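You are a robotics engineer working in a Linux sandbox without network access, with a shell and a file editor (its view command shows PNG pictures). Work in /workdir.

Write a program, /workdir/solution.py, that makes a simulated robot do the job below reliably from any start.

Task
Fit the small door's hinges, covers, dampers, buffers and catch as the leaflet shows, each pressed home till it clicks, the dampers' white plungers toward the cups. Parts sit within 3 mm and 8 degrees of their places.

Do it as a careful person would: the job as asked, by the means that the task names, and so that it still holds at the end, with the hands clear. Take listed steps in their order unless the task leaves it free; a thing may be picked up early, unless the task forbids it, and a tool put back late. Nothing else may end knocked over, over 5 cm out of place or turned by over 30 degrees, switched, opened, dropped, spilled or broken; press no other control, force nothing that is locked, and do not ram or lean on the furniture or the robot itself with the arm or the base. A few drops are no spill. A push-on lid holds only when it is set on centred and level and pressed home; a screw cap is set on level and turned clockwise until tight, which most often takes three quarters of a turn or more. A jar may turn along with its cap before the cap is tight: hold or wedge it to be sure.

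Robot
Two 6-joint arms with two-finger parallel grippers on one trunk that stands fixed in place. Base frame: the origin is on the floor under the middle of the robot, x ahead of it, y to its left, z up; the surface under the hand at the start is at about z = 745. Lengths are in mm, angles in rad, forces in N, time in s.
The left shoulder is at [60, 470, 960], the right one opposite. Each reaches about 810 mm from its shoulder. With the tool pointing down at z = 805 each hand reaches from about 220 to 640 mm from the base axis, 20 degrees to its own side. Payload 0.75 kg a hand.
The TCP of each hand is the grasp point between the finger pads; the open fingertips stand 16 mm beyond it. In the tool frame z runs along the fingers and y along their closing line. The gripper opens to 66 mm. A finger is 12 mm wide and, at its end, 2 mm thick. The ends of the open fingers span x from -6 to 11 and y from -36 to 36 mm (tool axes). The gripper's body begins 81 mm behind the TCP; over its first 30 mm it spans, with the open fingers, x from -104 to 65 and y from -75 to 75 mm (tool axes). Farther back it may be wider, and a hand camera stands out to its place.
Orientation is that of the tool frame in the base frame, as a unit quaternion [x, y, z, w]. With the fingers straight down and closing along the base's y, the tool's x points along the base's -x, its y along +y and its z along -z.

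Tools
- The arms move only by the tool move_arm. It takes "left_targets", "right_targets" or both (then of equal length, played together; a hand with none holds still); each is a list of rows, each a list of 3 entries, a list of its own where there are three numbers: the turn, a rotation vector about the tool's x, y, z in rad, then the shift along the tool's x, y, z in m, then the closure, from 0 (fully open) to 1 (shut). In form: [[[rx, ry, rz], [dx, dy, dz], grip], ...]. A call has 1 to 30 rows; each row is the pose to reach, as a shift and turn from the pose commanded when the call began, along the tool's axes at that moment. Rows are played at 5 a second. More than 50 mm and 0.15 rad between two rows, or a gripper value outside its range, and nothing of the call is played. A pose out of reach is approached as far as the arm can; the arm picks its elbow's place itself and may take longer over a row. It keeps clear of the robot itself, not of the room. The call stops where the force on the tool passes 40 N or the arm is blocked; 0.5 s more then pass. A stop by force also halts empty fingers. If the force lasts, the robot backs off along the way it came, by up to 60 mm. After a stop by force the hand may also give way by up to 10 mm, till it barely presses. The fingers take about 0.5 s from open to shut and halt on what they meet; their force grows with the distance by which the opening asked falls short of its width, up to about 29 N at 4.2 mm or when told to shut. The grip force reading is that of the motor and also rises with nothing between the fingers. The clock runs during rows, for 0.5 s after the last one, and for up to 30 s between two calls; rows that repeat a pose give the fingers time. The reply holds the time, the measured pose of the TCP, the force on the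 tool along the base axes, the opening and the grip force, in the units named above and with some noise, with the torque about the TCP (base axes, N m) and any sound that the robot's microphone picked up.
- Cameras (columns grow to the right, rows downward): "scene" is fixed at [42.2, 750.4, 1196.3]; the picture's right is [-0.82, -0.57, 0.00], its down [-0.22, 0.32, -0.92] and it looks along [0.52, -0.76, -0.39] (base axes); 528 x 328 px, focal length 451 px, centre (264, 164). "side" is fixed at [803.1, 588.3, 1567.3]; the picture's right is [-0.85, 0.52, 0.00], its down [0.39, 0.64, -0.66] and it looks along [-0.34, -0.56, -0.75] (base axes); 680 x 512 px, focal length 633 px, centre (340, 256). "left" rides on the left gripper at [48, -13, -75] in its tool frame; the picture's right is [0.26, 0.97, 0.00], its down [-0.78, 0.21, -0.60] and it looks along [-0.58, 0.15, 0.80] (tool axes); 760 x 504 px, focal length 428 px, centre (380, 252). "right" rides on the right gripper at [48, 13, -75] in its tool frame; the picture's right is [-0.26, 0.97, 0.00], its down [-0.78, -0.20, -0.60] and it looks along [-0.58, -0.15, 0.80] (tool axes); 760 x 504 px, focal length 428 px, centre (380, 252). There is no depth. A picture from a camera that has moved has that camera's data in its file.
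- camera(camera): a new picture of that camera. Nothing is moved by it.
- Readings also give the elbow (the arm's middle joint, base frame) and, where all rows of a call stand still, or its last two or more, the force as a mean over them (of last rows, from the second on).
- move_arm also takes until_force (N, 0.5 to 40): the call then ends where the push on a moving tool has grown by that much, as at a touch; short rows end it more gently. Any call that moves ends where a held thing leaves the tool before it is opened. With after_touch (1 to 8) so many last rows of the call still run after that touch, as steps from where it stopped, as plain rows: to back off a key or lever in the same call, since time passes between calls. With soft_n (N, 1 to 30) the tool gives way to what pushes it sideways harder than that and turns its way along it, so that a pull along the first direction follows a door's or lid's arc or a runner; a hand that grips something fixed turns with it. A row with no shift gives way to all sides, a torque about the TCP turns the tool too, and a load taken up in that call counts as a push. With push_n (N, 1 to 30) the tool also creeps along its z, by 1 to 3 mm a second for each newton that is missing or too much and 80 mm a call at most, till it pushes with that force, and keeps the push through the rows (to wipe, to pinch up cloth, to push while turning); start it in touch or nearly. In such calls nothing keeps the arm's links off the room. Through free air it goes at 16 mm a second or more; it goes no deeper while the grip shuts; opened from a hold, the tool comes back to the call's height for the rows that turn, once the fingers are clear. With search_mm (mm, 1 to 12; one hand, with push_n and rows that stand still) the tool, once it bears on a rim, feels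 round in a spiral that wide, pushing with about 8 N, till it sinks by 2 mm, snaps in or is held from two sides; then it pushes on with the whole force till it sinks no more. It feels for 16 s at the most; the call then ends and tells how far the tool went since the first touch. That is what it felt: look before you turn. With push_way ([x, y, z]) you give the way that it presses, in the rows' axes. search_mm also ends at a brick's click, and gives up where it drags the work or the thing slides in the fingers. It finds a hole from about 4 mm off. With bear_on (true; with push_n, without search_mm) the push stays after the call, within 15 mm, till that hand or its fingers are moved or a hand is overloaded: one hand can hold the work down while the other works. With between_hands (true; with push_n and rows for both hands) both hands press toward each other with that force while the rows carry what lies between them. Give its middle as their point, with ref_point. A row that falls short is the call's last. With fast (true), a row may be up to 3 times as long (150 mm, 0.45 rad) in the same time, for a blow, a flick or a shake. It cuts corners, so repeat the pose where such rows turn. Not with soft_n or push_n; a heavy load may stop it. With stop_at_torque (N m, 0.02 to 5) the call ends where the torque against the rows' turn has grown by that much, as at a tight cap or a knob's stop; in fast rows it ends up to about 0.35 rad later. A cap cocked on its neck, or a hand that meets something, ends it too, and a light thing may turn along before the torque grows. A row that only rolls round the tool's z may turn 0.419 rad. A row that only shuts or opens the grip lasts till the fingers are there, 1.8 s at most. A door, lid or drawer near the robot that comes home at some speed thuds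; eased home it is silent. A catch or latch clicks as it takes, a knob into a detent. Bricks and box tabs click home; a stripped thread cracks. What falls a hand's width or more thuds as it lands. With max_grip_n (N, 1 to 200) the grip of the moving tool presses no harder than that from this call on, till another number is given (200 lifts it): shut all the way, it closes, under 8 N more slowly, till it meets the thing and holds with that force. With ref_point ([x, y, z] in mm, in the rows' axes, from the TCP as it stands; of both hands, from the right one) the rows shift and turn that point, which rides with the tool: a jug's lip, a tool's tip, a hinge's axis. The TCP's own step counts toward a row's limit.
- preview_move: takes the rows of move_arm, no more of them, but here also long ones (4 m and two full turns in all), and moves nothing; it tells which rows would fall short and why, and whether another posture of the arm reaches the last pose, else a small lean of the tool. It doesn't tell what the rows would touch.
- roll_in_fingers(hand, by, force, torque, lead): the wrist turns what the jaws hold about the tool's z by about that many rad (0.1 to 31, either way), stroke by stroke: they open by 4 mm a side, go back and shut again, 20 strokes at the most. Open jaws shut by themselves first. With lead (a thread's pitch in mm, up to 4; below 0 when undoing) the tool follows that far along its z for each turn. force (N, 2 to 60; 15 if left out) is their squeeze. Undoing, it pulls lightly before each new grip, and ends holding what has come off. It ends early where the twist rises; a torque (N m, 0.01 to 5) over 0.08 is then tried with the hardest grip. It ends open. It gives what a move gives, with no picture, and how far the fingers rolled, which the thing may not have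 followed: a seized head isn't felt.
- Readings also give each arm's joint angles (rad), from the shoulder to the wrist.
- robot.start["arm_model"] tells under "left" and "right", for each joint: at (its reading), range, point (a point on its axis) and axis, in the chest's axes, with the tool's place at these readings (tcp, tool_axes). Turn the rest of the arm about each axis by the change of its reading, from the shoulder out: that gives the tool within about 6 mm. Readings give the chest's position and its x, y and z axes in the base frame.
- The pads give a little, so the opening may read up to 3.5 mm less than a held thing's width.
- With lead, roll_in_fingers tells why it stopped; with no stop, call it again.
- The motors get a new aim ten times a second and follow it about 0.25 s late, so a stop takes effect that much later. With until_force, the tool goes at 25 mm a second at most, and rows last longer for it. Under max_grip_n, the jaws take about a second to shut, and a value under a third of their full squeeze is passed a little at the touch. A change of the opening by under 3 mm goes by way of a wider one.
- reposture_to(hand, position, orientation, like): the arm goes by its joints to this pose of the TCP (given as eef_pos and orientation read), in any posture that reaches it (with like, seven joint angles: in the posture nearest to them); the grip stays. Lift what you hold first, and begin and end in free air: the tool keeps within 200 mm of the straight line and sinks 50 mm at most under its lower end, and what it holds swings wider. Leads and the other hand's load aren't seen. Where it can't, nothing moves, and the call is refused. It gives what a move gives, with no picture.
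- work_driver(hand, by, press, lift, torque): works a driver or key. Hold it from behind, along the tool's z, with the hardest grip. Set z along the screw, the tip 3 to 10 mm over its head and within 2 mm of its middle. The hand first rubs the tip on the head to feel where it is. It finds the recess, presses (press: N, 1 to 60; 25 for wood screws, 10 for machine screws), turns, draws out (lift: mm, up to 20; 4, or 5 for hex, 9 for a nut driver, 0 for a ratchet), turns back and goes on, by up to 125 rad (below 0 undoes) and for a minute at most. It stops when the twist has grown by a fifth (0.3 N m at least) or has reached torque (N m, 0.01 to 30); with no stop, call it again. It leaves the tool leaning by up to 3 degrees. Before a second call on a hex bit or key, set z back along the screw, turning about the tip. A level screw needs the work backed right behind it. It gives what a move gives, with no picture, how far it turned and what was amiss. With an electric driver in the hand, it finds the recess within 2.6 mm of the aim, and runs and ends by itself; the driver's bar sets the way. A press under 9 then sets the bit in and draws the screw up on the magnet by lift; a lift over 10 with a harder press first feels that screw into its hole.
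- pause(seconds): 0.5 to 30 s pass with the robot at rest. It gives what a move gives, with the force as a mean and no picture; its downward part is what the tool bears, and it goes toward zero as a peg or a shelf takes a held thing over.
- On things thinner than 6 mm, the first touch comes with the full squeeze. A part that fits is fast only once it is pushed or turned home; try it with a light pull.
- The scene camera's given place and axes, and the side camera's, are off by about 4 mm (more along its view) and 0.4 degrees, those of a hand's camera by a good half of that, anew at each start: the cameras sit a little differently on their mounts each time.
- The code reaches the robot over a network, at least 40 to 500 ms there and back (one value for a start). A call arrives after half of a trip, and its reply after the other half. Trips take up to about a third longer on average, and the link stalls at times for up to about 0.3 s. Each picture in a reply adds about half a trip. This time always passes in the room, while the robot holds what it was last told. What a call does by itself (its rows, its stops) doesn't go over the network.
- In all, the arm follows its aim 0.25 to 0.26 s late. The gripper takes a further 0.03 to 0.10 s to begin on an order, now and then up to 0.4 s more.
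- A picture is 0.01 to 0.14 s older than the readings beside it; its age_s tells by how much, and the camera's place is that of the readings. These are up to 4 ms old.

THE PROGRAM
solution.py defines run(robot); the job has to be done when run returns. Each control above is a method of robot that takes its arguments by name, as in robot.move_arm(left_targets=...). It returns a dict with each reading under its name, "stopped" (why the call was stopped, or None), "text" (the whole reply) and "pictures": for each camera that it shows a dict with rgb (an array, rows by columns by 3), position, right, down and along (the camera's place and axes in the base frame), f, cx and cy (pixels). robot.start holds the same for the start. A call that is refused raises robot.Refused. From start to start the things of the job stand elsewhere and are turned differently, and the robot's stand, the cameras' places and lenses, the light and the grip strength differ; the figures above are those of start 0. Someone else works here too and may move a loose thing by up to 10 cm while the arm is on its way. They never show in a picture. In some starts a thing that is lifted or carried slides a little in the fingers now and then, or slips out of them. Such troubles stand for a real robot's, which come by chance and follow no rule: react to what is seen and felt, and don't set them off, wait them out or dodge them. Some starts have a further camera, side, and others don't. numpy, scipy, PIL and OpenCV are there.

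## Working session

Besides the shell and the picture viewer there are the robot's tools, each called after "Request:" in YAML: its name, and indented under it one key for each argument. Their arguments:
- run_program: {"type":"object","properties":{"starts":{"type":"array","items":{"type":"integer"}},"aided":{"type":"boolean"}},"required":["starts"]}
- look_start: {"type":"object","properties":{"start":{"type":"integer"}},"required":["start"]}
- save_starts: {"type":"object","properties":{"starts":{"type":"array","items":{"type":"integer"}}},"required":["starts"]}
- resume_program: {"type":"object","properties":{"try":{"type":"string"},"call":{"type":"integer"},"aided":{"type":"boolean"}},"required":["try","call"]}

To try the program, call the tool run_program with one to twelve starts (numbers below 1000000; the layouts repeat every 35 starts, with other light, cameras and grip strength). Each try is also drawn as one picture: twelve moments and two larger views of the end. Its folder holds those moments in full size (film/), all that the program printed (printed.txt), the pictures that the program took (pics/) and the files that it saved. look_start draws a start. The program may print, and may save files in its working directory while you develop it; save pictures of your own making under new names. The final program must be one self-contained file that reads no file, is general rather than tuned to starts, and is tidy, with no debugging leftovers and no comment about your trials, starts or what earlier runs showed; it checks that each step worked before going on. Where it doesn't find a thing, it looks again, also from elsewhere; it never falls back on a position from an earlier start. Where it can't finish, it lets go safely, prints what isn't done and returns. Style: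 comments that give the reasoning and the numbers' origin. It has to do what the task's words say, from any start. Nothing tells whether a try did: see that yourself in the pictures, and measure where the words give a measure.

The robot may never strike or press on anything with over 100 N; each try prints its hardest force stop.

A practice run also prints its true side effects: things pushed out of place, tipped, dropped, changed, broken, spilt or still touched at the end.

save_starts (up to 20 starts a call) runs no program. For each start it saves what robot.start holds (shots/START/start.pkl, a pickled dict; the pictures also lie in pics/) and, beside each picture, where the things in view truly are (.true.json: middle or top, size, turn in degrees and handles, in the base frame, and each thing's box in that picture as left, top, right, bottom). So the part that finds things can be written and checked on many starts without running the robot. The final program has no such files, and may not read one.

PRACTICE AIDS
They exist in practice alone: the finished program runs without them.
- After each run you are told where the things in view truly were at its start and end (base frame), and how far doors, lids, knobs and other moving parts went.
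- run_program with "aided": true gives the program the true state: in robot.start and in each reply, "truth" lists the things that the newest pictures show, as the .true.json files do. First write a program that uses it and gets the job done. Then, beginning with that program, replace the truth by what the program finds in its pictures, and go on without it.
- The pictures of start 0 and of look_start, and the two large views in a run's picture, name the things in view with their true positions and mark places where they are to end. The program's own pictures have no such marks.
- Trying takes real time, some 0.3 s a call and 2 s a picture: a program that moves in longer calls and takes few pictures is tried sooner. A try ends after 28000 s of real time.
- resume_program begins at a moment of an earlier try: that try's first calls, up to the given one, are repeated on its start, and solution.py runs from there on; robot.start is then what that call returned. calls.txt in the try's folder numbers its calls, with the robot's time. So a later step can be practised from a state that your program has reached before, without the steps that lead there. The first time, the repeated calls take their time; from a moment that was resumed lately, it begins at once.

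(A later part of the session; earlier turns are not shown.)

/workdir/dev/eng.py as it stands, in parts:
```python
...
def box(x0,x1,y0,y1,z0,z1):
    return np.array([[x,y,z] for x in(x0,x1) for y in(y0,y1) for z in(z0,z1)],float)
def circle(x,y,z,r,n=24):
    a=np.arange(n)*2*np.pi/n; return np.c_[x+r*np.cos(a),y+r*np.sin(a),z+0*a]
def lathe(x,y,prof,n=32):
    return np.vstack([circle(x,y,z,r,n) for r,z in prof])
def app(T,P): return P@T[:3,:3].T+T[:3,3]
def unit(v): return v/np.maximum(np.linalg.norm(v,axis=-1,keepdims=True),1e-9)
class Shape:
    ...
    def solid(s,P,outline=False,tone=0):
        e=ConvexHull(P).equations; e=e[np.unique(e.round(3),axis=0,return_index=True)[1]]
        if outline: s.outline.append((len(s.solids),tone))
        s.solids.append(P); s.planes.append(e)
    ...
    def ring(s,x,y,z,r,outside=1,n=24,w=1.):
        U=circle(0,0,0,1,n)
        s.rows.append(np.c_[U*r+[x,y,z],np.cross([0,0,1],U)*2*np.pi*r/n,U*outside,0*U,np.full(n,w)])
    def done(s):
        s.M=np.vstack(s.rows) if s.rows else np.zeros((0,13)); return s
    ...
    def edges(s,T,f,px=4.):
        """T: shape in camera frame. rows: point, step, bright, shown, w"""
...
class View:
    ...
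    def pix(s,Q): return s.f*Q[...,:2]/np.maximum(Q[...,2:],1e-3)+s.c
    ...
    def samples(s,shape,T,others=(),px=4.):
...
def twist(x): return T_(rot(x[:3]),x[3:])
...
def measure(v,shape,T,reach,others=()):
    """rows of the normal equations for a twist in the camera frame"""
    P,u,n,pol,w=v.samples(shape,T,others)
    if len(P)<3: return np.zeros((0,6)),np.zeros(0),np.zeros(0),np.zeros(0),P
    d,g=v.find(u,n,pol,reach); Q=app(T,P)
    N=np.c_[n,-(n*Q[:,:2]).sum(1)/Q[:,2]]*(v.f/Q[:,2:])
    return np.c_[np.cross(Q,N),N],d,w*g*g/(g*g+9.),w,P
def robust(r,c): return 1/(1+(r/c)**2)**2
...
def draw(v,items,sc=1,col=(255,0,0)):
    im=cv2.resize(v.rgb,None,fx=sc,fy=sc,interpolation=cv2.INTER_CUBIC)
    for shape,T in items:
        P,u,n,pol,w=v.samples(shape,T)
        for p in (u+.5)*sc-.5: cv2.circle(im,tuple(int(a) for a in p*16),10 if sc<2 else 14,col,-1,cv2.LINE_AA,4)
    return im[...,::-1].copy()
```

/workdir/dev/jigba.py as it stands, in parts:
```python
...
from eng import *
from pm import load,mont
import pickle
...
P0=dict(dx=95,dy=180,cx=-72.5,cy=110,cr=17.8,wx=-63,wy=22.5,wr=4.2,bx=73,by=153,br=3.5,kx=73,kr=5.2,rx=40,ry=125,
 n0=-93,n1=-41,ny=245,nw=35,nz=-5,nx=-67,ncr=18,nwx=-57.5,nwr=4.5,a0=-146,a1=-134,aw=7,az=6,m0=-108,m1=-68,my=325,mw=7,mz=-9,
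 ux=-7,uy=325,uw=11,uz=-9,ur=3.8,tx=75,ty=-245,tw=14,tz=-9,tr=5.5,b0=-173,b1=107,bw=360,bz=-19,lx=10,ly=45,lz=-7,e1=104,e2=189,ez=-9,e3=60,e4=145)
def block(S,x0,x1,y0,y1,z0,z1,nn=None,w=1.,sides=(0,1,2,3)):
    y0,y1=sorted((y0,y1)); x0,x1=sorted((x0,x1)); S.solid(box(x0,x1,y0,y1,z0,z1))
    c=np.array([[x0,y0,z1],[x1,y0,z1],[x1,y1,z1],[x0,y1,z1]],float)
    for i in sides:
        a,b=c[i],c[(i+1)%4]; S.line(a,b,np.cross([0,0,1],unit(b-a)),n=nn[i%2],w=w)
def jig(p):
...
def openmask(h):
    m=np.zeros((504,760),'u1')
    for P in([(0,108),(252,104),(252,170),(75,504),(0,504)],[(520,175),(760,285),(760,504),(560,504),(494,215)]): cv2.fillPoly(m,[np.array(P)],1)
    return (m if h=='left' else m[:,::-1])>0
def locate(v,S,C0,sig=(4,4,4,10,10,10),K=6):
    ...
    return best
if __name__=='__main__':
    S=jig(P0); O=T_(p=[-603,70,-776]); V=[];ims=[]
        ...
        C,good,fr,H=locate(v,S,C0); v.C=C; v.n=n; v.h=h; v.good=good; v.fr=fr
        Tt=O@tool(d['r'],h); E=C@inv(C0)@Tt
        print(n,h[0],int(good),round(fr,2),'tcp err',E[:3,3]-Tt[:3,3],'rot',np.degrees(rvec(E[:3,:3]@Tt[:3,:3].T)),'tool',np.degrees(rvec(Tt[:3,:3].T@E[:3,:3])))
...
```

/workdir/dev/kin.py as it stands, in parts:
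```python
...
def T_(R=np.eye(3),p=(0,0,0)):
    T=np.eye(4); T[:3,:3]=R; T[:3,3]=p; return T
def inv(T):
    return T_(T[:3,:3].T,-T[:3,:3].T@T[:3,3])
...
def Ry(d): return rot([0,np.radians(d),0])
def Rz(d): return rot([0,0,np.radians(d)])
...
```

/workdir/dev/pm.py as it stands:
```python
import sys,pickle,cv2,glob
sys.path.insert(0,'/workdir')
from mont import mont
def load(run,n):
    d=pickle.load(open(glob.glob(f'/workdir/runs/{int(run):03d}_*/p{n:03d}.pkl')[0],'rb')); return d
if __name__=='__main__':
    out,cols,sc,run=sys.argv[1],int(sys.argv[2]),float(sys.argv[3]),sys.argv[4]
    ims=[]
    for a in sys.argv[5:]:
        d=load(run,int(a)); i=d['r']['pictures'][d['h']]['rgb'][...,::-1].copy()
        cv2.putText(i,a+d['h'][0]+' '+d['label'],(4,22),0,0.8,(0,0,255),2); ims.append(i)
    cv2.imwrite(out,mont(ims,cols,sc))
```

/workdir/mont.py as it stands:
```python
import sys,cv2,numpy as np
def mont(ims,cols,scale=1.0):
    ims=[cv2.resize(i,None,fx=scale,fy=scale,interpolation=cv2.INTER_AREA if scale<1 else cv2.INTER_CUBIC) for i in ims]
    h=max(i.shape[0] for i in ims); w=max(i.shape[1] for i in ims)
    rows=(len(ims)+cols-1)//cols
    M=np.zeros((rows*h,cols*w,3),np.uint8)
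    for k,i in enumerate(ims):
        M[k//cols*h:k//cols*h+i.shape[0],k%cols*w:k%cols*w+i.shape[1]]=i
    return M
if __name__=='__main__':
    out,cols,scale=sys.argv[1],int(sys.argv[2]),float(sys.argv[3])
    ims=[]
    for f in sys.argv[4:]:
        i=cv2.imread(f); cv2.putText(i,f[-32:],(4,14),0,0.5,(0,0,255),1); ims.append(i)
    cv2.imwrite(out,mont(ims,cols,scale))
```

View /workdir/v/a.png

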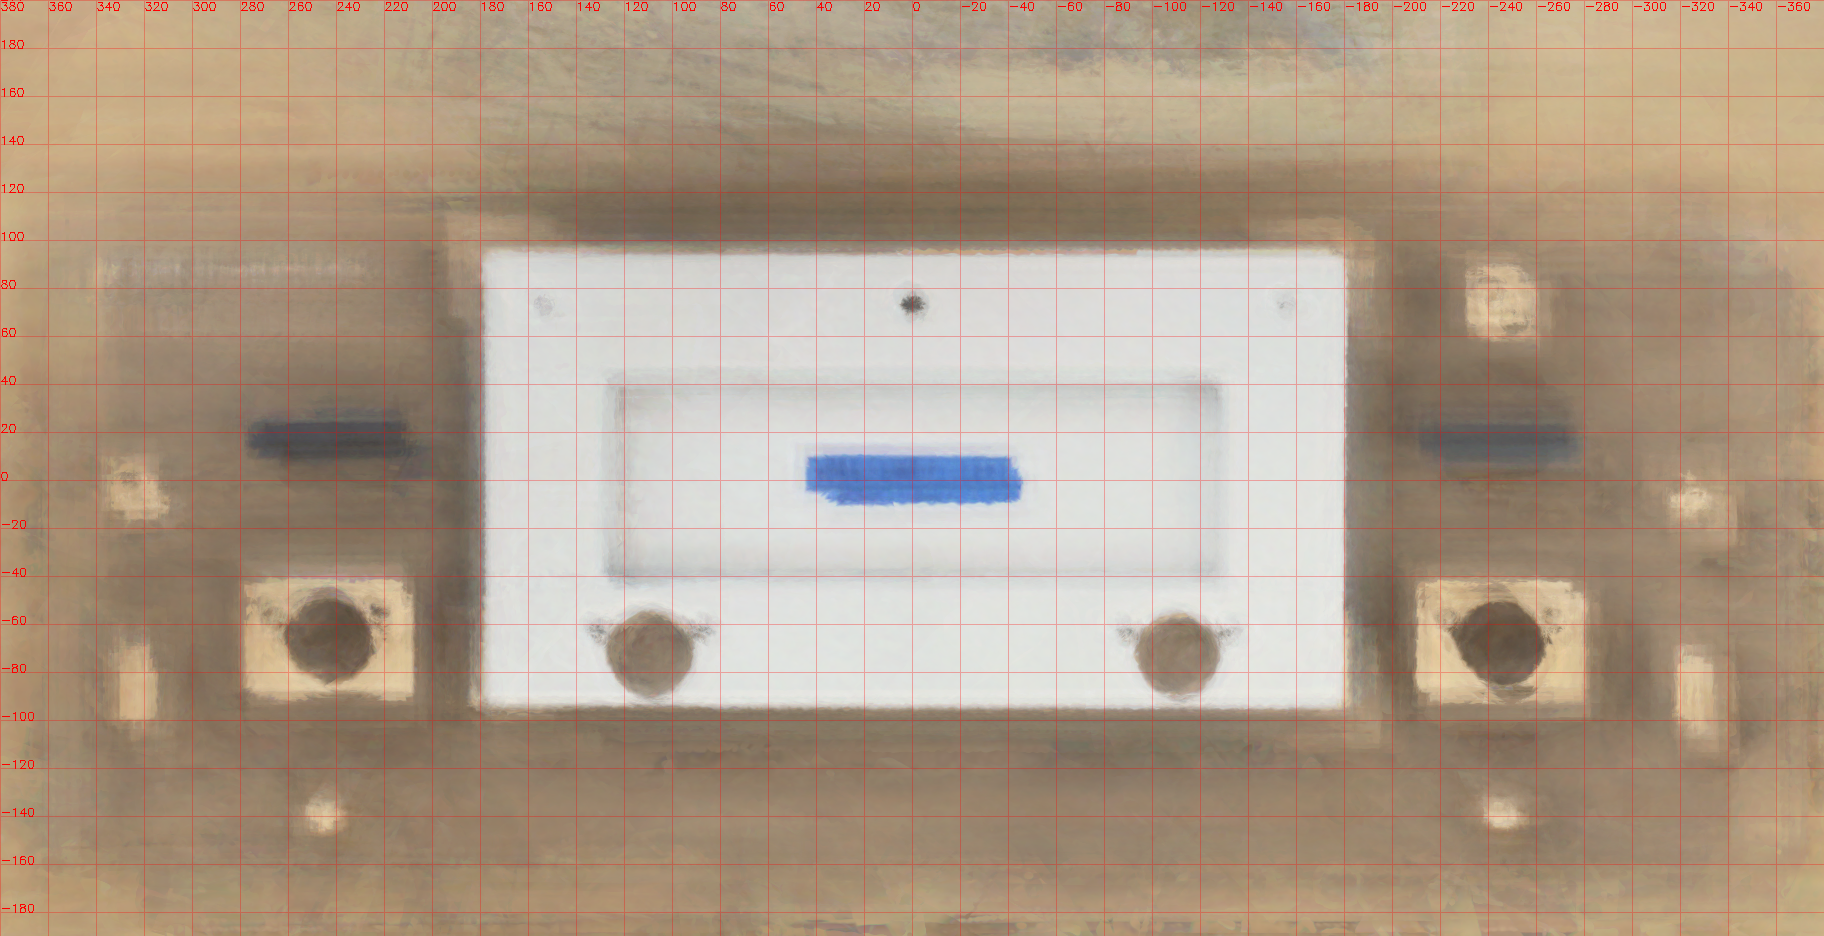

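```bash
cd /workdir; python3 - <<'E'
import sys; sys.path.insert(0,'dev')
from pm import load
print(load(5,3)['r']['text'], load(5,3)['r'].keys())
E
sed -i "s/Tt=O@tool(d\['r'\],h);/Tt=C0@inv(CAM[h]);/; s/^from pm import load,mont/from pm import load,mont\nfrom ex import CAM/" dev/jigba.py; time python3 dev/jigba.py
```

```text
taken dict_keys(['stopped', 'text', 'taken', 'pictures'])
1 r 363 0.65 tcp err [ 2.32 -4.29  1.07] rot [ 0.23  2.49 -0.88] tool [-1.26  2.04  1.12]
2 r 269 0.66 tcp err [ 0.85 -5.81  3.07] rot [ 1.17  2.78 -0.75] tool [-2.26  1.82  1.13]
3 r 337 0.64 tcp err [ 2.19 -1.82  2.16] rot [ 0.74  2.44 -1.04] tool [-1.21  2.26  1.  ]
4 r 258 0.54 tcp err [ 1.98 -2.64  2.03] rot [ 1.01  2.43 -1.15] tool [-1.41  2.2   1.19]
5 r 303 0.58 tcp err [ 2.11 -5.07 -0.86] rot [ 0.72  2.28 -2.1 ] tool [-1.48  1.51  2.38]
6 r 206 0.61 tcp err [ 3.83 -3.71 -0.33] rot [ 0.52  2.14 -2.22] tool [1.61 1.2  2.4 ]
7 r 68 0.5 tcp err [-1.09  0.93 -1.4 ] rot [ 0.15  1.13 -2.1 ] tool [0.39 1.05 2.1 ]
8 r 85 0.45 tcp err [ 4.6  -1.28  0.34] rot [ 1.06  3.45 -2.46] tool [1.54 2.87 2.92]
9 r 65 0.33 tcp err [ 2.11 -6.89  2.88] rot [ 0.76 -1.67 -2.55] tool [ 1.41 -1.82  2.14]
10 r 64 0.34 tcp err [ 3.29 -8.98  4.97] rot [ 1.7  -0.72 -2.73] tool [ 0.64 -1.05  3.06]
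11 r 143 0.79 tcp err [-1.13 -5.29 -6.  ] rot [ 0.65  0.41 -1.98] tool [0.92 0.   1.92]
12 r 244 0.56 tcp err [ 2.47 -1.84  2.04] rot [ 0.48  2.36 -1.87] tool [-0.46  2.35  1.88]
13 r 80 0.53 tcp err [ 1.36 -3.65  2.59] rot [ 1.63  1.28 -2.17] tool [0.95 1.78 2.22]
14 r 202 0.58 tcp err [ 0.48 -2.01  6.22] rot [-0.42  2.94 -2.03] tool [-2.81  0.95  2.04]
15 r 15 0.39 tcp err [ -4.33   0.63 -11.75] rot [-3.42 -1.39 -0.68] tool [-3.71  0.23  0.55]
16 r 16 0.4 tcp err [-3.1  -2.21 -6.8 ] rot [-1.43 -1.15 -1.9 ] tool [-1.81  0.57  1.85]
17 r 314 0.61 tcp err [6.8  0.64 4.6 ] rot [ 2.12  1.22 -0.8 ] tool [-0.91 -1.62  1.78]
18 r 217 0.61 tcp err [11.8  -1.25  4.52] rot [ 1.93 -0.56 -1.9 ] tool [-0.16 -1.27  2.46]
19 r 135 0.51 tcp err [10.97  1.52 -0.35] rot [ 1.97 -2.69 -1.92] tool [-1.51 -2.68  2.31]
20 r 126 0.47 tcp err [10.15  1.5  -0.37] rot [ 2.15 -3.   -2.03] tool [-1.3  -3.18  2.45]
21 r 35 0.58 tcp err [7.27 3.3  1.59] rot [-0.65 -3.92 -3.68] tool [ 2.95 -3.81  2.47]
22 r 10 0.16 tcp err [-5.05  4.93 -1.58] rot [4.91 4.26 0.71] tool [-4.19  3.34  3.75]
23 r 69 0.49 tcp err [ 1.25  0.36 -0.35] rot [ 2.76 -1.55 -0.51] tool [-1.35 -2.03  2.09]
24 r 0 0 tcp err [-0.  0. -0.] rot [ 0.  0. -0.] tool [-0.  0.  0.]
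25 r 159 0.74 tcp err [12.39 -0.21 -1.4 ] rot [ 2.79 -0.76 -1.3 ] tool [-1.84 -1.65  1.98]
26 l 218 0.64 tcp err [ 0.38 -0.45  4.26] rot [-0.38 -0.83 -1.59] tool [ 0.39 -0.9   1.55]
27 l 317 0.65 tcp err [ 3.31 -1.3   0.76] rot [ 0.07 -1.11 -0.67] tool [-0.44 -1.02  0.67]
28 l 223 0.61 tcp err [ 3.51 -1.97 -0.58] rot [ 0.13 -1.44 -0.98] tool [-0.56 -1.26  1.08]
29 l 178 0.6 tcp err [ 1.29 -1.79  3.38] rot [-0.02 -1.01 -0.78] tool [ 0.67 -0.64  0.88]
30 l 85 0.62 tcp err [-1.02 -1.09  4.45] rot [ 0.18 -0.86 -1.07] tool [ 0.07 -0.7   1.19]
31 l 85 0.7 tcp err [-3.71 -3.3  -0.12] rot [-0.01 -3.07 -1.23] tool [-0.38 -2.66  1.92]
32 l 43 0.57 tcp err [ 0.36 -0.21  1.54] rot [-0.91 -1.26 -0.02] tool [ 0.66 -1.4  -0.08]
33 l 266 0.68 tcp err [ 2.33 -1.15  5.14] rot [ 1.17 -0.82 -0.99] tool [-0.8   1.01  1.17]
34 l 7 0.32 tcp err [ 2.18 -2.17  1.05] rot [ 0.01 -1.29  0.65] tool [ 1.19 -0.55 -0.6 ]
35 l 71 0.6 tcp err [-12.05  -1.11   0.75] rot [-0.05  1.52 -1.22] tool [1.06 1.49 0.65]
36 l 61 0.58 tcp err [-7.59  0.98 -0.86] rot [-0.09  1.85 -1.27] tool [1.35 1.72 0.5 ]
37 l 43 0.69 tcp err [ 9.2  -2.81 -5.8 ] rot [-0.39 -1.   -1.02] tool [ 1.32 -0.65  0.13]
38 l 88 0.55 tcp err [-0.36 -2.89  1.47] rot [ 0.63 -1.39 -0.48] tool [-0.63 -1.39  0.47]
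39 l 198 0.67 tcp err [ 1.57 -1.68  5.21] rot [ 1.15 -0.85 -0.97] tool [-1.04  0.98  0.96]
40 l 31 0.63 tcp err [ 10.74   5.88 -20.42] rot [-0.19 -0.17 -0.59] tool [0.2  0.15 0.59]
41 l 6 0.4 tcp err [ 3.62 -1.16 -1.84] rot [-0.3  -0.91 -0.36] tool [0.23 0.93 0.36]
42 l 75 0.6 tcp err [-11.68  -3.03   2.46] rot [ 0.04  1.24 -1.48] tool [1.05 1.25 1.04]
43 l 190 0.71 tcp err [-8.71  0.72  1.88] rot [ 1.13  1.71 -0.96] tool [0.5  2.03 0.87]
44 l 79 0.56 tcp err [ 1.1  -2.69 -0.79] rot [-0.11 -0.43 -2.14] tool [ 1.73 -0.31  1.3 ]
45 l 213 0.71 tcp err [-1.85 -1.74 -1.24] rot [ 0.86  1.43 -1.54] tool [0.96 1.66 1.21]
46 l 121 0.71 tcp err [-1.68 -3.23  1.49] rot [ 0.31 -1.78 -0.65] tool [-0.74 -1.48  0.97]
real	0m8.988s
user	0m12.062s
sys	0m0.524s
```

```bash
cd /workdir; cat > dev/ba.py <<'E'
from eng import *
def ba_step(build,p,names,views,reach,freecam=True,sig=3.):
    """views: list of (v,T shape-in-camera). fixed lines only. returns p, Ts"""
    S=build(p); K=len(names); dP=[]
    for k in names:
        q=dict(p); q[k]+=.01; dP.append((build(q).M[:,:3]-S.M[:,:3])*100)
    dP=np.array(dP); from scipy.spatial import cKDTree; tr=cKDTree(S.M[:,:3])
    H=np.eye(K)/sig**2; b=np.zeros(K); keep=[]; res=[]
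    for v,T in views:
        J,d,w,w0,P=measure(v,S,T,reach)
        i=tr.query(P)[1]; N=J[:,3:]@T[:3,:3]; Jp=np.einsum('knj,nj->nk',dP[:,i],N)
        W=w*robust(d,max(.5*reach,.9)); A=np.linalg.inv((J.T*W)@J+np.diag([300]*3+[.02]*3)); B=(J.T*W)@Jp; g=(J.T*W)@d
        H+=(Jp.T*W)@Jp-B.T@A@B; b+=(Jp.T*W)@d-B.T@A@g; keep.append((A,B,g)); res.append(np.c_[d,w,P])
    x=np.linalg.solve(H,b); p=dict(p)
    for k,a in zip(names,x): p[k]+=a
    return p,[(v,twist(A@(g-B@x))@T) for (v,T),(A,B,g) in zip(views,keep)],np.sqrt(np.diag(np.linalg.inv(H))),np.vstack(res)
E
cat > dev/jigba2.py <<'E'
from jigba import *
from ba import *
cams=pickle.load(open('/workdir/v/cams5.pkl','rb')); views=[]
for n,C,good,fr in cams:
    if good>60:
        d=load(5,n); v=View(d['r']['pictures'][d['h']],openmask(d['h'])); v.n=n; views.append((v,inv(C)))
p=dict(P0); names=[k for k in p if k not in('dy','lx','ly','lz')]
for reach in (8,8,6,6,4,4,3,3,2,2,2,2):
    p,views,sd,res=ba_step(jig,p,names,views,reach)
    print(reach,(res[:,1]*np.exp(-.5*(res[:,0]/.8)**2)).sum()/res[:,1].sum())
print({k:round(float(p[k]),2) for k in names})
pickle.dump((p,[(v.n,T) for v,T in views]),open('/workdir/v/jig5.pkl','wb'))
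S=jig(p); D={v.n:(v,T) for v,T in views}
cv2.imwrite('/workdir/v/a.png',mont([draw(D[n][0],[(S,D[n][1])],2)[:620] for n in(4,26)],1))
E
cd dev; time python3 jigba2.py
```

```text
8 0.6130984698274731
8 0.8581511157964711
6 0.9333601151456067
6 0.9418505740851599
4 0.9448288649666019
4 0.9486338226640384
3 0.9515235494460095
3 0.9521754555861137
2 0.9554112329658214
2 0.9567740324679763
2 0.9570510018552284
2 0.9575593565094398
{'dx': 95.08, 'cx': -72.6, 'cy': 110.05, 'cr': 17.44, 'wx': -63.04, 'wy': 22.48, 'wr': 4.06, 'bx': 72.9, 'by': 154.93, 'br': 3.7, 'kx': 72.96, 'kr': 5.59, 'rx': 42.8, 'ry': 127.98, 'n0': -94.01, 'n1': -42.23, 'ny': 244.94, 'nw': 35.9, 'nz': -5.93, 'nx': -68.1, 'ncr': 18.08, 'nwx': -58.59, 'nwr': 4.76, 'a0': -145.53, 'a1': -134.18, 'aw': 7.89, 'az': 5.92, 'm0': -107.7, 'm1': -68.3, 'my': 324.82, 'mw': 8.33, 'mz': -8.0, 'ux': -8.19, 'uy': 324.84, 'uw': 11.9, 'uz': -8.9, 'ur': 4.23, 'tx': 73.9, 'ty': -244.95, 'tw': 14.94, 'tz': -7.12, 'tr': 6.17, 'b0': -171.93, 'b1': 105.37, 'bw': 359.4, 'bz': -19.08, 'e1': 103.71, 'e2': 190.66, 'ez': -9.25, 'e3': 61.0, 'e4': 145.94}
real	0m5.364s
user	0m7.719s
sys	0m0.203s
```

View /workdir/v/a.png

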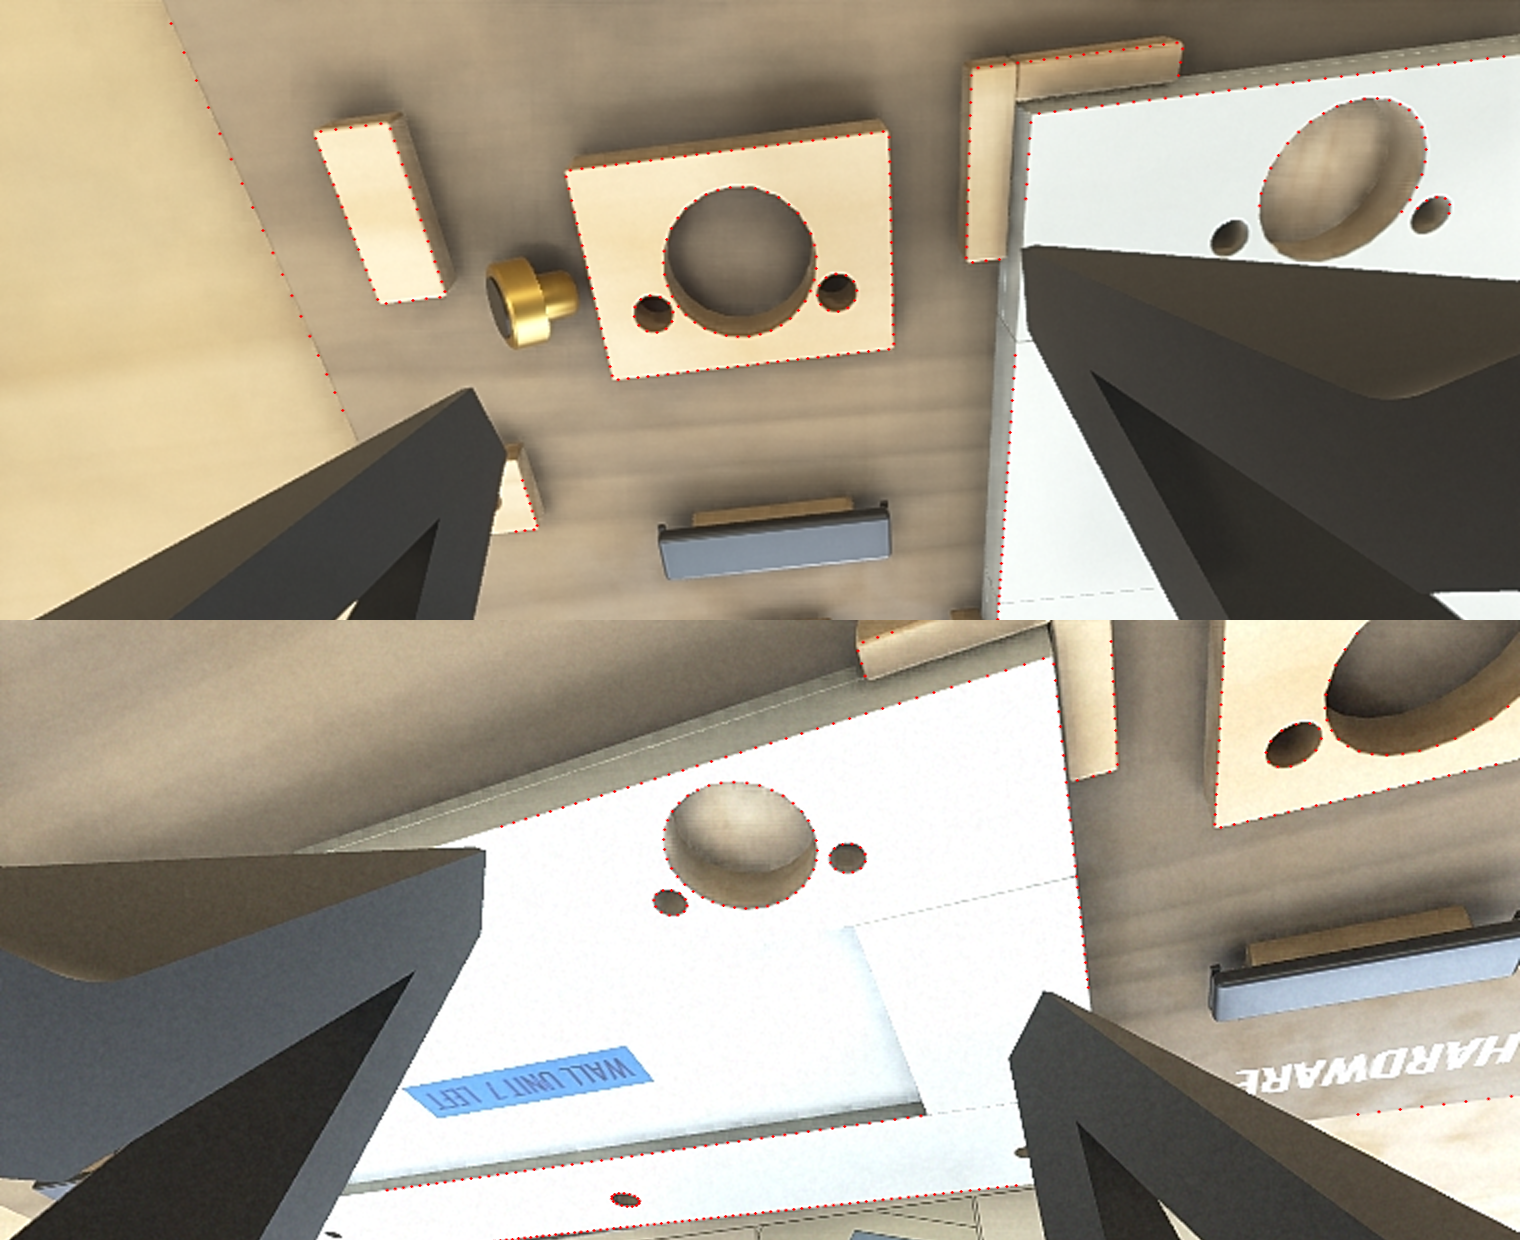

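```bash
cd /workdir
cat > dev/crop.py <<'E'
import sys,cv2,numpy as np
from pm import load,mont
ims=[]
for a in sys.argv[3:]:
    run,n,x,y,w=map(int,a.split(',')); d=load(run,n); i=d['r']['pictures'][d['h']]['rgb'][...,::-1]
    i=cv2.copyMakeBorder(i,300,300,300,300,cv2.BORDER_CONSTANT)
    hh=w*3//4; c=i[300+y-hh//2:300+y+hh//2,300+x-w//2:300+x+w//2][::-1,::-1]
    ims.append(cv2.resize(c,(480,360),interpolation=cv2.INTER_CUBIC))
cv2.imwrite(sys.argv[1],mont(ims,int(sys.argv[2])))
E
cd dev; python3 crop.py ../v/a.png 4 5,17,330,85,240 5,18,390,70,330 5,6,170,80,240 5,33,410,120,330 5,45,555,105,190 5,43,400,115,150 5,44,385,110,130 5,22,400,95,130 5,45,380,140,90 5,22,85,55,150 5,4,265,150,80 5,9,400,125,220 5,24,230,130,220 5,11,320,215,160 5,24,395,265,160 5,24,215,290,160
```

```text
(no output)
```

View /workdir/v/a.png

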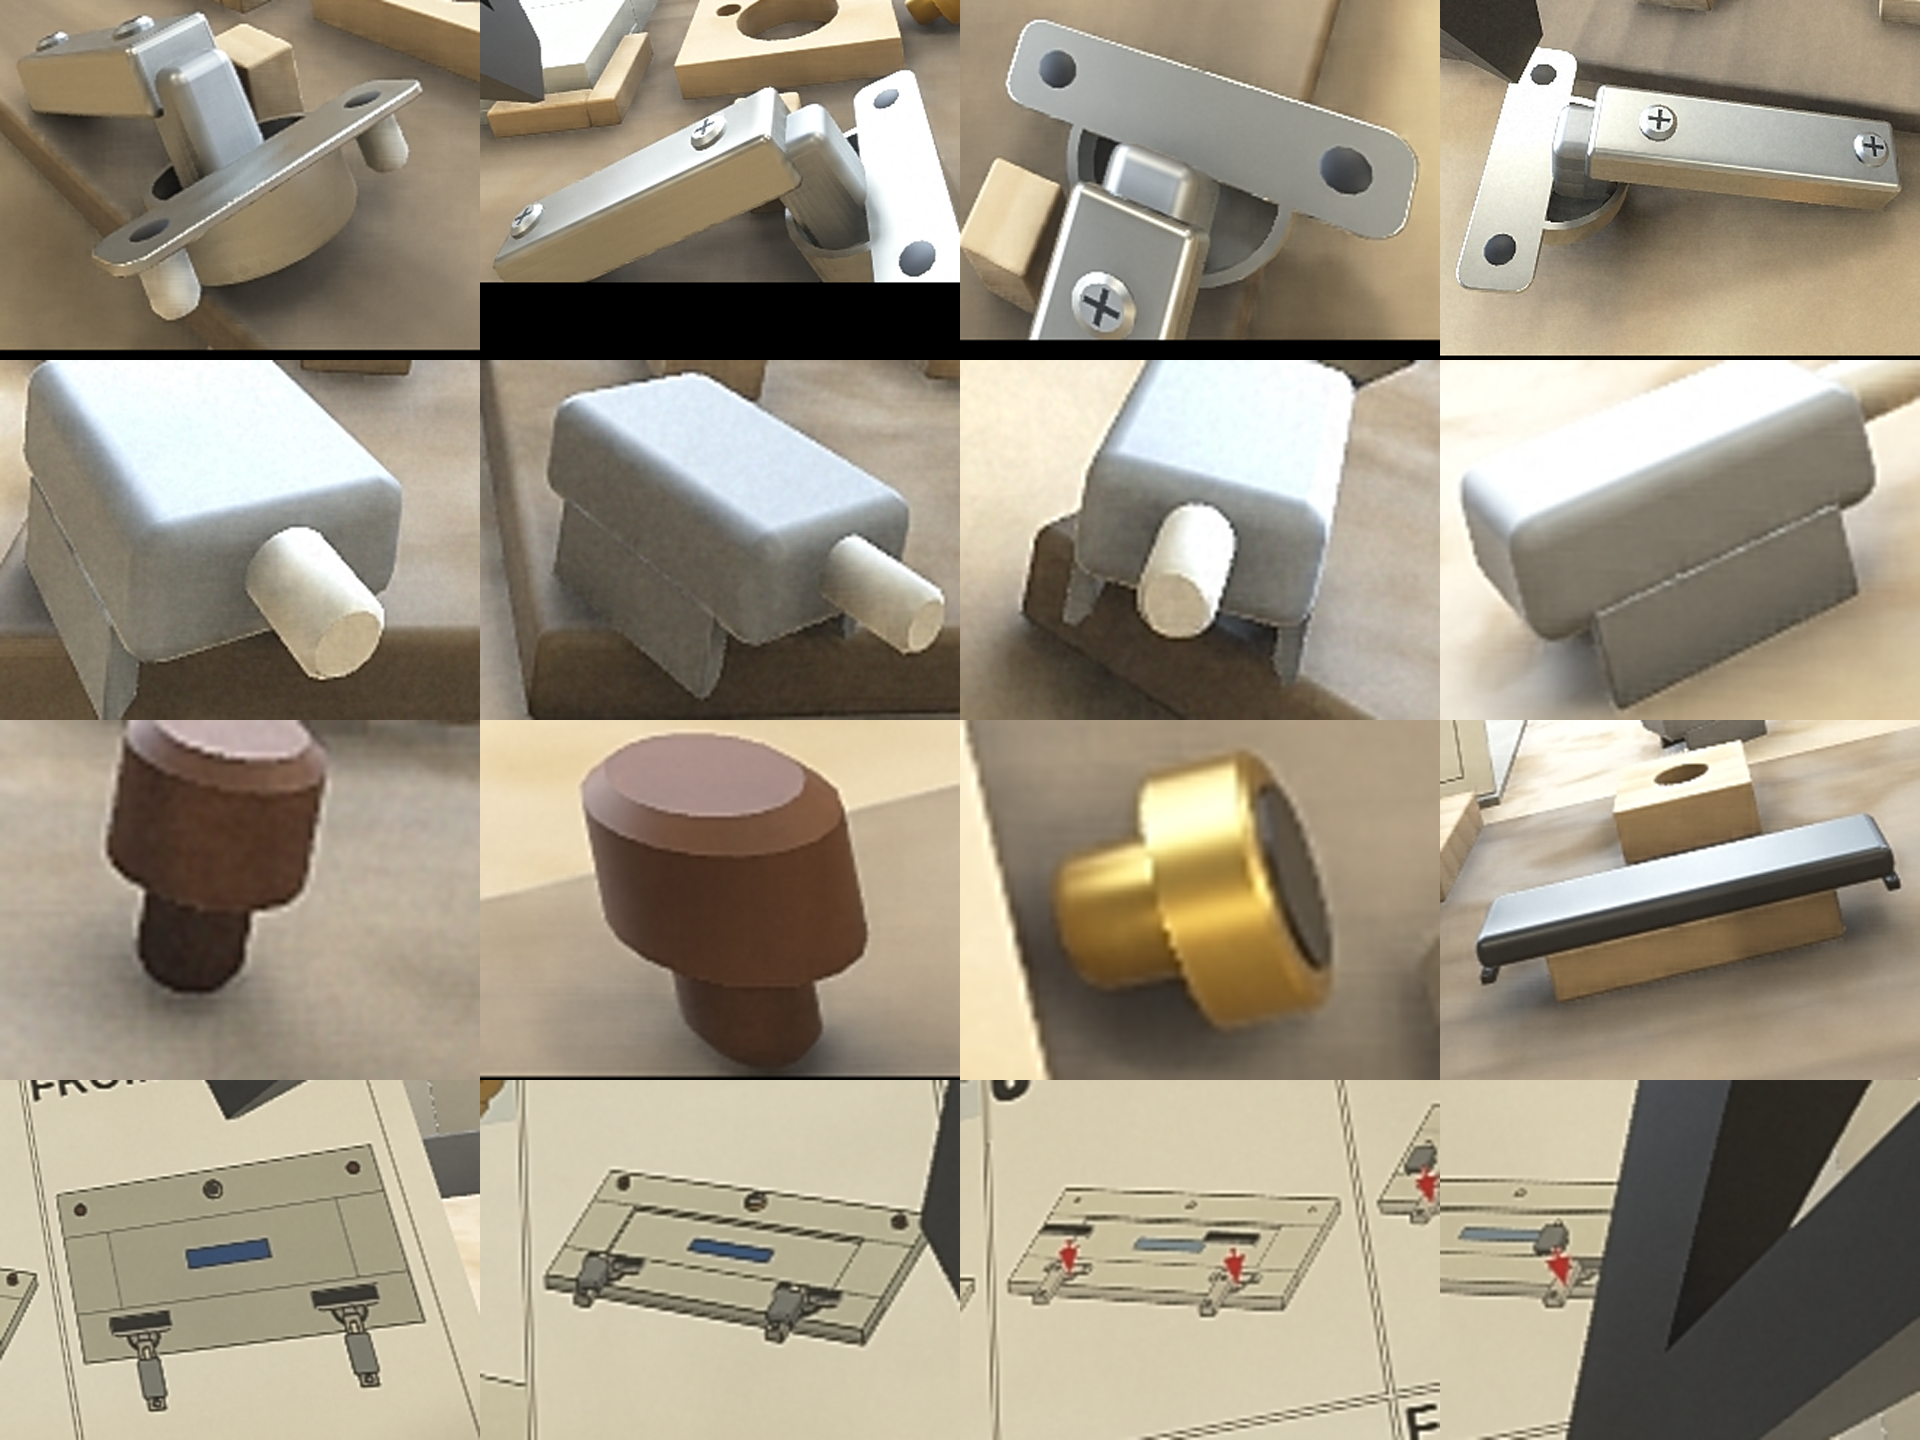

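```bash
cd /workdir/dev; cat > parts.py <<'E'
from eng import *
_D=unit(np.array([[1,0,0],[0,1,0],[0,0,1],[1,1,0],[1,0,1],[0,1,1],[1,1,1],[2.4,1,0],[1,2.4,0],[2.4,0,1],[1,0,2.4],[0,1,2.4],[0,2.4,1.]]))
def rbox(x0,x1,y0,y1,z0,z1,r):
    c=np.array([x0+x1,y0+y1,z0+z1])/2; h=np.array([x1-x0,y1-y0,z1-z0])/2-r
    return np.vstack([c+s*(h+r*_D) for s in box(-1,1,-1,1,-1,1)])
def rplate(x0,x1,y0,y1,z0,z1,r):
    U=circle(0,0,0,1,16)[:,:2]@np.array([[np.cos(.01),np.sin(.01)],[-np.sin(.01),np.cos(.01)]]); P=np.array([x0+x1,y0+y1])/2+np.sign(U)*(np.array([x1-x0,y1-y0])/2-r)+r*U
    return np.vstack([np.c_[P,np.full(16,z)] for z in(z0,z1)])
def G(p): return type('g',(),p)
HP=dict(cr=17.2,cz=11.5,f0=3,f1=19,fw=31,ft=2,fr=4,dr=3.9,dz=10,hr=3,a0=-77,a1=-9,aw=9,az0=14,az1=26.5,s0=-70,s1=-24,sr=4,sz=28.3,l0=-12,l1=-3,lw=6,lz=21)
def hinge(p):
    g=G(p); S=Shape()
    S.solid(lathe(0,0,[(g.cr-.8,-g.cz),(g.cr,1.5-g.cz),(g.cr,0)]),True)
    S.solid(rplate(g.f0,g.f1,-g.fw,g.fw,0,g.ft,g.fr),True)
    for s in(-1,1):
        S.solid(lathe(9.5,22.5*s,[(g.dr-1,-g.dz),(g.dr,2-g.dz),(g.dr,0)],16),True); S.ring(9.5,22.5*s,g.ft,g.hr,n=10)
    S.solid(rbox(g.a0,g.a1,-g.aw,g.aw,g.az0,g.az1,1.5),True)
    S.solid(rbox(g.l0,g.l1,-g.lw,g.lw,-5,g.lz,2.5),True)
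    for x in(g.s0,g.s1): S.ring(x,0,g.az1,g.sr,0,n=12)
    return S.done()
DP=dict(x0=-20,x1=20,w=12,h=12,r=2.5,s0=-15,s1=15,sw=11.8,si=9.3,sb=10.5,sz=9,px=32,pr=3.5,pz=6)
def damper(p):
    g=G(p); S=Shape()
    S.solid(rbox(g.x0,g.x1,-g.w,g.w,0,g.h,g.r),True)
    for s in(-1,1):
        S.solid(np.array([[x,s*y,z] for x in(g.s0,g.s1) for y,z in((g.sw,1),(g.sw,-g.sz),(g.sb,-g.sz),(g.si,2.5-g.sz),(g.si,1))]),True)
    S.solid(lathe(0,0,[(g.pr,g.x1-1),(g.pr,g.px-1),(g.pr-.8,g.px)],16)[:,[2,0,1]]+[0,0,g.pz],True)
    return S.done()
BP=dict(R=6.8,h=10,c=1.5,r=3.5,L=8,e=.7)
KP=dict(R=10.3,h=9,c=1.2,r=5.4,L=10,e=.7)
def plug(p):
    g=G(p); S=Shape()
    S.solid(lathe(0,0,[(g.R,0),(g.R,g.h-g.c),(g.R-g.c,g.h)]),True)
    S.solid(lathe(0,0,[(g.r-g.e,-g.L),(g.r,1.5-g.L),(g.r,0)],20),True)
    return S.done()
CP=dict(w=8.5,l=34,h=4,r=1.2,t=3,tw=6,ti=32,rw=5,rl=25,rz=-1)
def cover(p):
    g=G(p); S=Shape()
    S.solid(rbox(-g.w,g.w,-g.l,g.l,0,g.h,g.r),True)
    for s in(-1,1): S.solid(box(-g.tw,g.tw,s*g.ti,s*g.l,-g.t,.5),True)
    S.solid(box(-g.rw,g.rw,-g.rl,g.rl,-10.5,0),True)
    return S.done()
E
cat > partba.py <<'E'
from parts import *
from jigba import *
from scipy.spatial import cKDTree
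pj,cams=pickle.load(open('/workdir/v/jig5.pkl','rb')); J=jig(pj); cams=dict(cams)
def getv(n,run=5):
    d=load(run,n); v=View(d['r']['pictures'][d['h']],openmask(d['h'])); v.n=n
    if n in cams: v.T=cams[n]
    else: v.T=inv(locate(v,J,T_(p=[-603,70,-776])@v.read)[0])
    return v
def adj(T):
    R,p=T[:3,:3],T[:3,3]; A=np.zeros((6,6)); A[:3,:3]=A[3:,3:]=R; A[3:,:3]=np.cross(p,R.T).T; return A
def fit(build,p,names,objs,reaches,slack=1.):
    """objs: list of [T in jig, views]; each view gets a little slack"""
    K=len(names); p=dict(p); sl={}
    for it,reach in enumerate(reaches):
        S=build(p); Sp=[build({**p,k:p[k]+.01}) for k in names] if it>2 else []
        n=K+6*len(objs); H=np.diag([1/4.]*K+([30]*3+[.02]*3)*len(objs)); b=np.zeros(n); tot=[0,0]; keep=[]
        for oi,(T,vs) in enumerate(objs):
            for v in vs:
                Tc=v.T@T@twist(sl.get((oi,v.n),np.zeros(6))); Jc,d,w,w0,P=measure(v,S,Tc,reach,[(J,v.T)] if build!=cover else [])
                if len(d)<5: continue
                A=np.zeros((len(d),n)); Jo=Jc@adj(Tc); A[:,K+6*oi:K+6*oi+6]=Jo; N=Jc[:,3:]@Tc[:3,:3]
                for k,s in enumerate(Sp):
                    E=s.edges(Tc,v.f)[:,:3]; dd,i=cKDTree(E).query(P); A[:,k]=((E[i]-P)*N).sum(1)*100*(dd<.1)
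                W=w*robust(d,max(.5*reach,1)); L=np.diag([3e4]*3+[8]*3)/slack; e=sl.get((oi,v.n),np.zeros(6))
                Hs=np.linalg.inv((Jo.T*W)@Jo+L); B=(Jo.T*W)@A; g=(Jo.T*W)@d-L@e
                H+=(A.T*W)@A-B.T@Hs@B; b+=(A.T*W)@d-B.T@Hs@g; keep.append(((oi,v.n),e,Hs,B,g))
                tot[0]+=(w*np.exp(-.5*(d/.8)**2)).sum(); tot[1]+=w0.sum()
        x=np.linalg.solve(H,b)
        for key,e,Hs,B,g in keep: sl[key]=e+Hs@(g-B@x)
        for k,a in zip(names,x): p[k]+=a
        for oi,o in enumerate(objs): o[0]=o[0]@twist(x[K+6*oi:K+6*oi+6])
    print(build.__name__,round(tot[0]/tot[1],2),{k:round(float(p[k]),2) for k in names})
    for T,vs in objs: print('  ',T[:3,3],Ro.from_matrix(T[:3,:3]).as_euler('ZYX',degrees=True))
    S=build(p); ims=[]
    for oi,(T,vs) in enumerate(objs):
        for v in vs:
            Tc=v.T@T@twist(sl.get((oi,v.n),np.zeros(6))); u=v.pix(app(Tc,np.vstack(S.solids))); c=(u.min(0)+u.max(0))/2; r=(u.max(0)-u.min(0)).max()*.55
            sc=150/r; M=np.array([[sc,0,160-sc*c[0]],[0,sc,160-sc*c[1]]]); im=cv2.warpAffine(v.rgb[...,::-1],M,(320,320),flags=cv2.INTER_CUBIC)
            for q in v.samples(S,Tc)[1]: cv2.circle(im,tuple(int(a*16) for a in M@np.r_[q,1]),14,(0,0,255),-1,cv2.LINE_AA,4)
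            ims.append(im)
    return p,ims
def place(c,yaw,tilt,mid):
    R=Rz(yaw)@Ry(tilt); return T_(R,np.array(c)-[603,-70,776]-R@mid)
if __name__=='__main__':
    R=(10,8,8,8,6,6,5,4,4,3,3,2,2,2); ims=[]
    V=lambda *a:[getv(n) for n in a]
    p,i=fit(hinge,HP,list(HP),[[place([444,-304,770],-89,-21,[-29,0,8.3]),V(12,13,14,17,18,6)],[place([576,314,759],13,-21,[-29,0,8.3]),V(33,35,36,37,32)]],R); ims+=i
    p,i=fit(damper,DP,[k for k in DP if k not in('x0',)],[[place([431,267,767.3],207,0,[6,0,1.5]),V(38,39,42,43,44,45)],[place([777,-327,755.3],-65,0,[6,0,1.5]),V(7,23,4)]],R); ims+=i
    p,i=fit(plug,BP,list(BP),[[place([463,213,765.7],0,0,[0,0,1]),V(29,39,43,44,45)],[place([689,-393,765.7],0,0,[0,0,1]),V(7,23,21)]],R); ims+=i[2:6]
    T=T_(Rz(-88)@Ry(61)); T[:3,3]=np.array([539,-366,766.])-[603,-70,776]
    p,i=fit(plug,KP,list(KP),[[T,V(4,5,6,17,19,8)]],R); ims+=i[:4]
    p,i=fit(cover,CP,list(CP),[[T_(p=[17,-245,-8.7]),V(4,5,7,8,9,2)],[T_(p=[17,245,-8.7]),V(30,28,29,26,33)]],R); ims+=[i[3],i[6]]
    cv2.imwrite('/workdir/v/a.png',mont(ims,6))
E
time python3 partba.py
```

```text
hinge 0.67 {'cr': 17.26, 'cz': 12.85, 'f0': 1.13, 'f1': 17.71, 'fw': 31.04, 'ft': 0.2, 'fr': 4.69, 'dr': 3.36, 'dz': 12.01, 'hr': 3.27, 'a0': -77.58, 'a1': -7.06, 'aw': 8.81, 'az0': 10.22, 'az1': 24.03, 's0': -70.79, 's1': -23.66, 'sr': 3.67, 'sz': 28.3, 'l0': -13.68, 'l1': -5.94, 'lw': 6.75, 'lz': 21.92}
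   [-159.12 -264.71   -0.71] [-89.25 -20.93  -0.32]
   [  2.23 390.35 -12.74] [ 13.25 -20.9   -0.25]
damper 0.86 {'x1': 19.94, 'w': 12.19, 'h': 13.21, 'r': 3.01, 's0': -13.78, 's1': 13.86, 'sw': 12.17, 'si': 9.49, 'sb': 10.58, 'sz': 7.72, 'px': 32.0, 'pr': 3.68, 'pz': 7.75}
   [-167.2   339.85  -11.02] [-152.8     0.19   -0.18]
   [ 171.55 -251.96  -23.26] [-64.63  -0.06   1.36]
plug 0.92 {'R': 6.73, 'h': 9.57, 'c': 1.55, 'r': 3.67, 'L': 7.77, 'e': 0.56}
   [-140.33  282.83  -10.73] [ 6.36 -0.07 -0.13]
   [  85.74 -323.05  -10.95] [ 2.95 -0.25 -0.06]
plug 0.83 {'R': 10.42, 'h': 8.22, 'c': 0.61, 'r': 5.65, 'L': 9.9, 'e': 1.08}
   [ -64.25 -296.58   -9.7 ] [-85.84  60.74   7.65]
cover 0.78 {'w': 9.18, 'l': 33.91, 'h': 3.79, 'r': 1.5, 't': 3.17, 'tw': 7.93, 'ti': 31.66, 'rw': 4.92, 'rl': 23.92, 'rz': -1.0}
   [  16.42 -245.1    -8.52] [0.28 5.48 0.51]
   [ 16.24 244.87  -8.44] [-0.35  1.19 -0.08]
real	0m5.497s
user	0m5.586s
sys	0m0.117s
```

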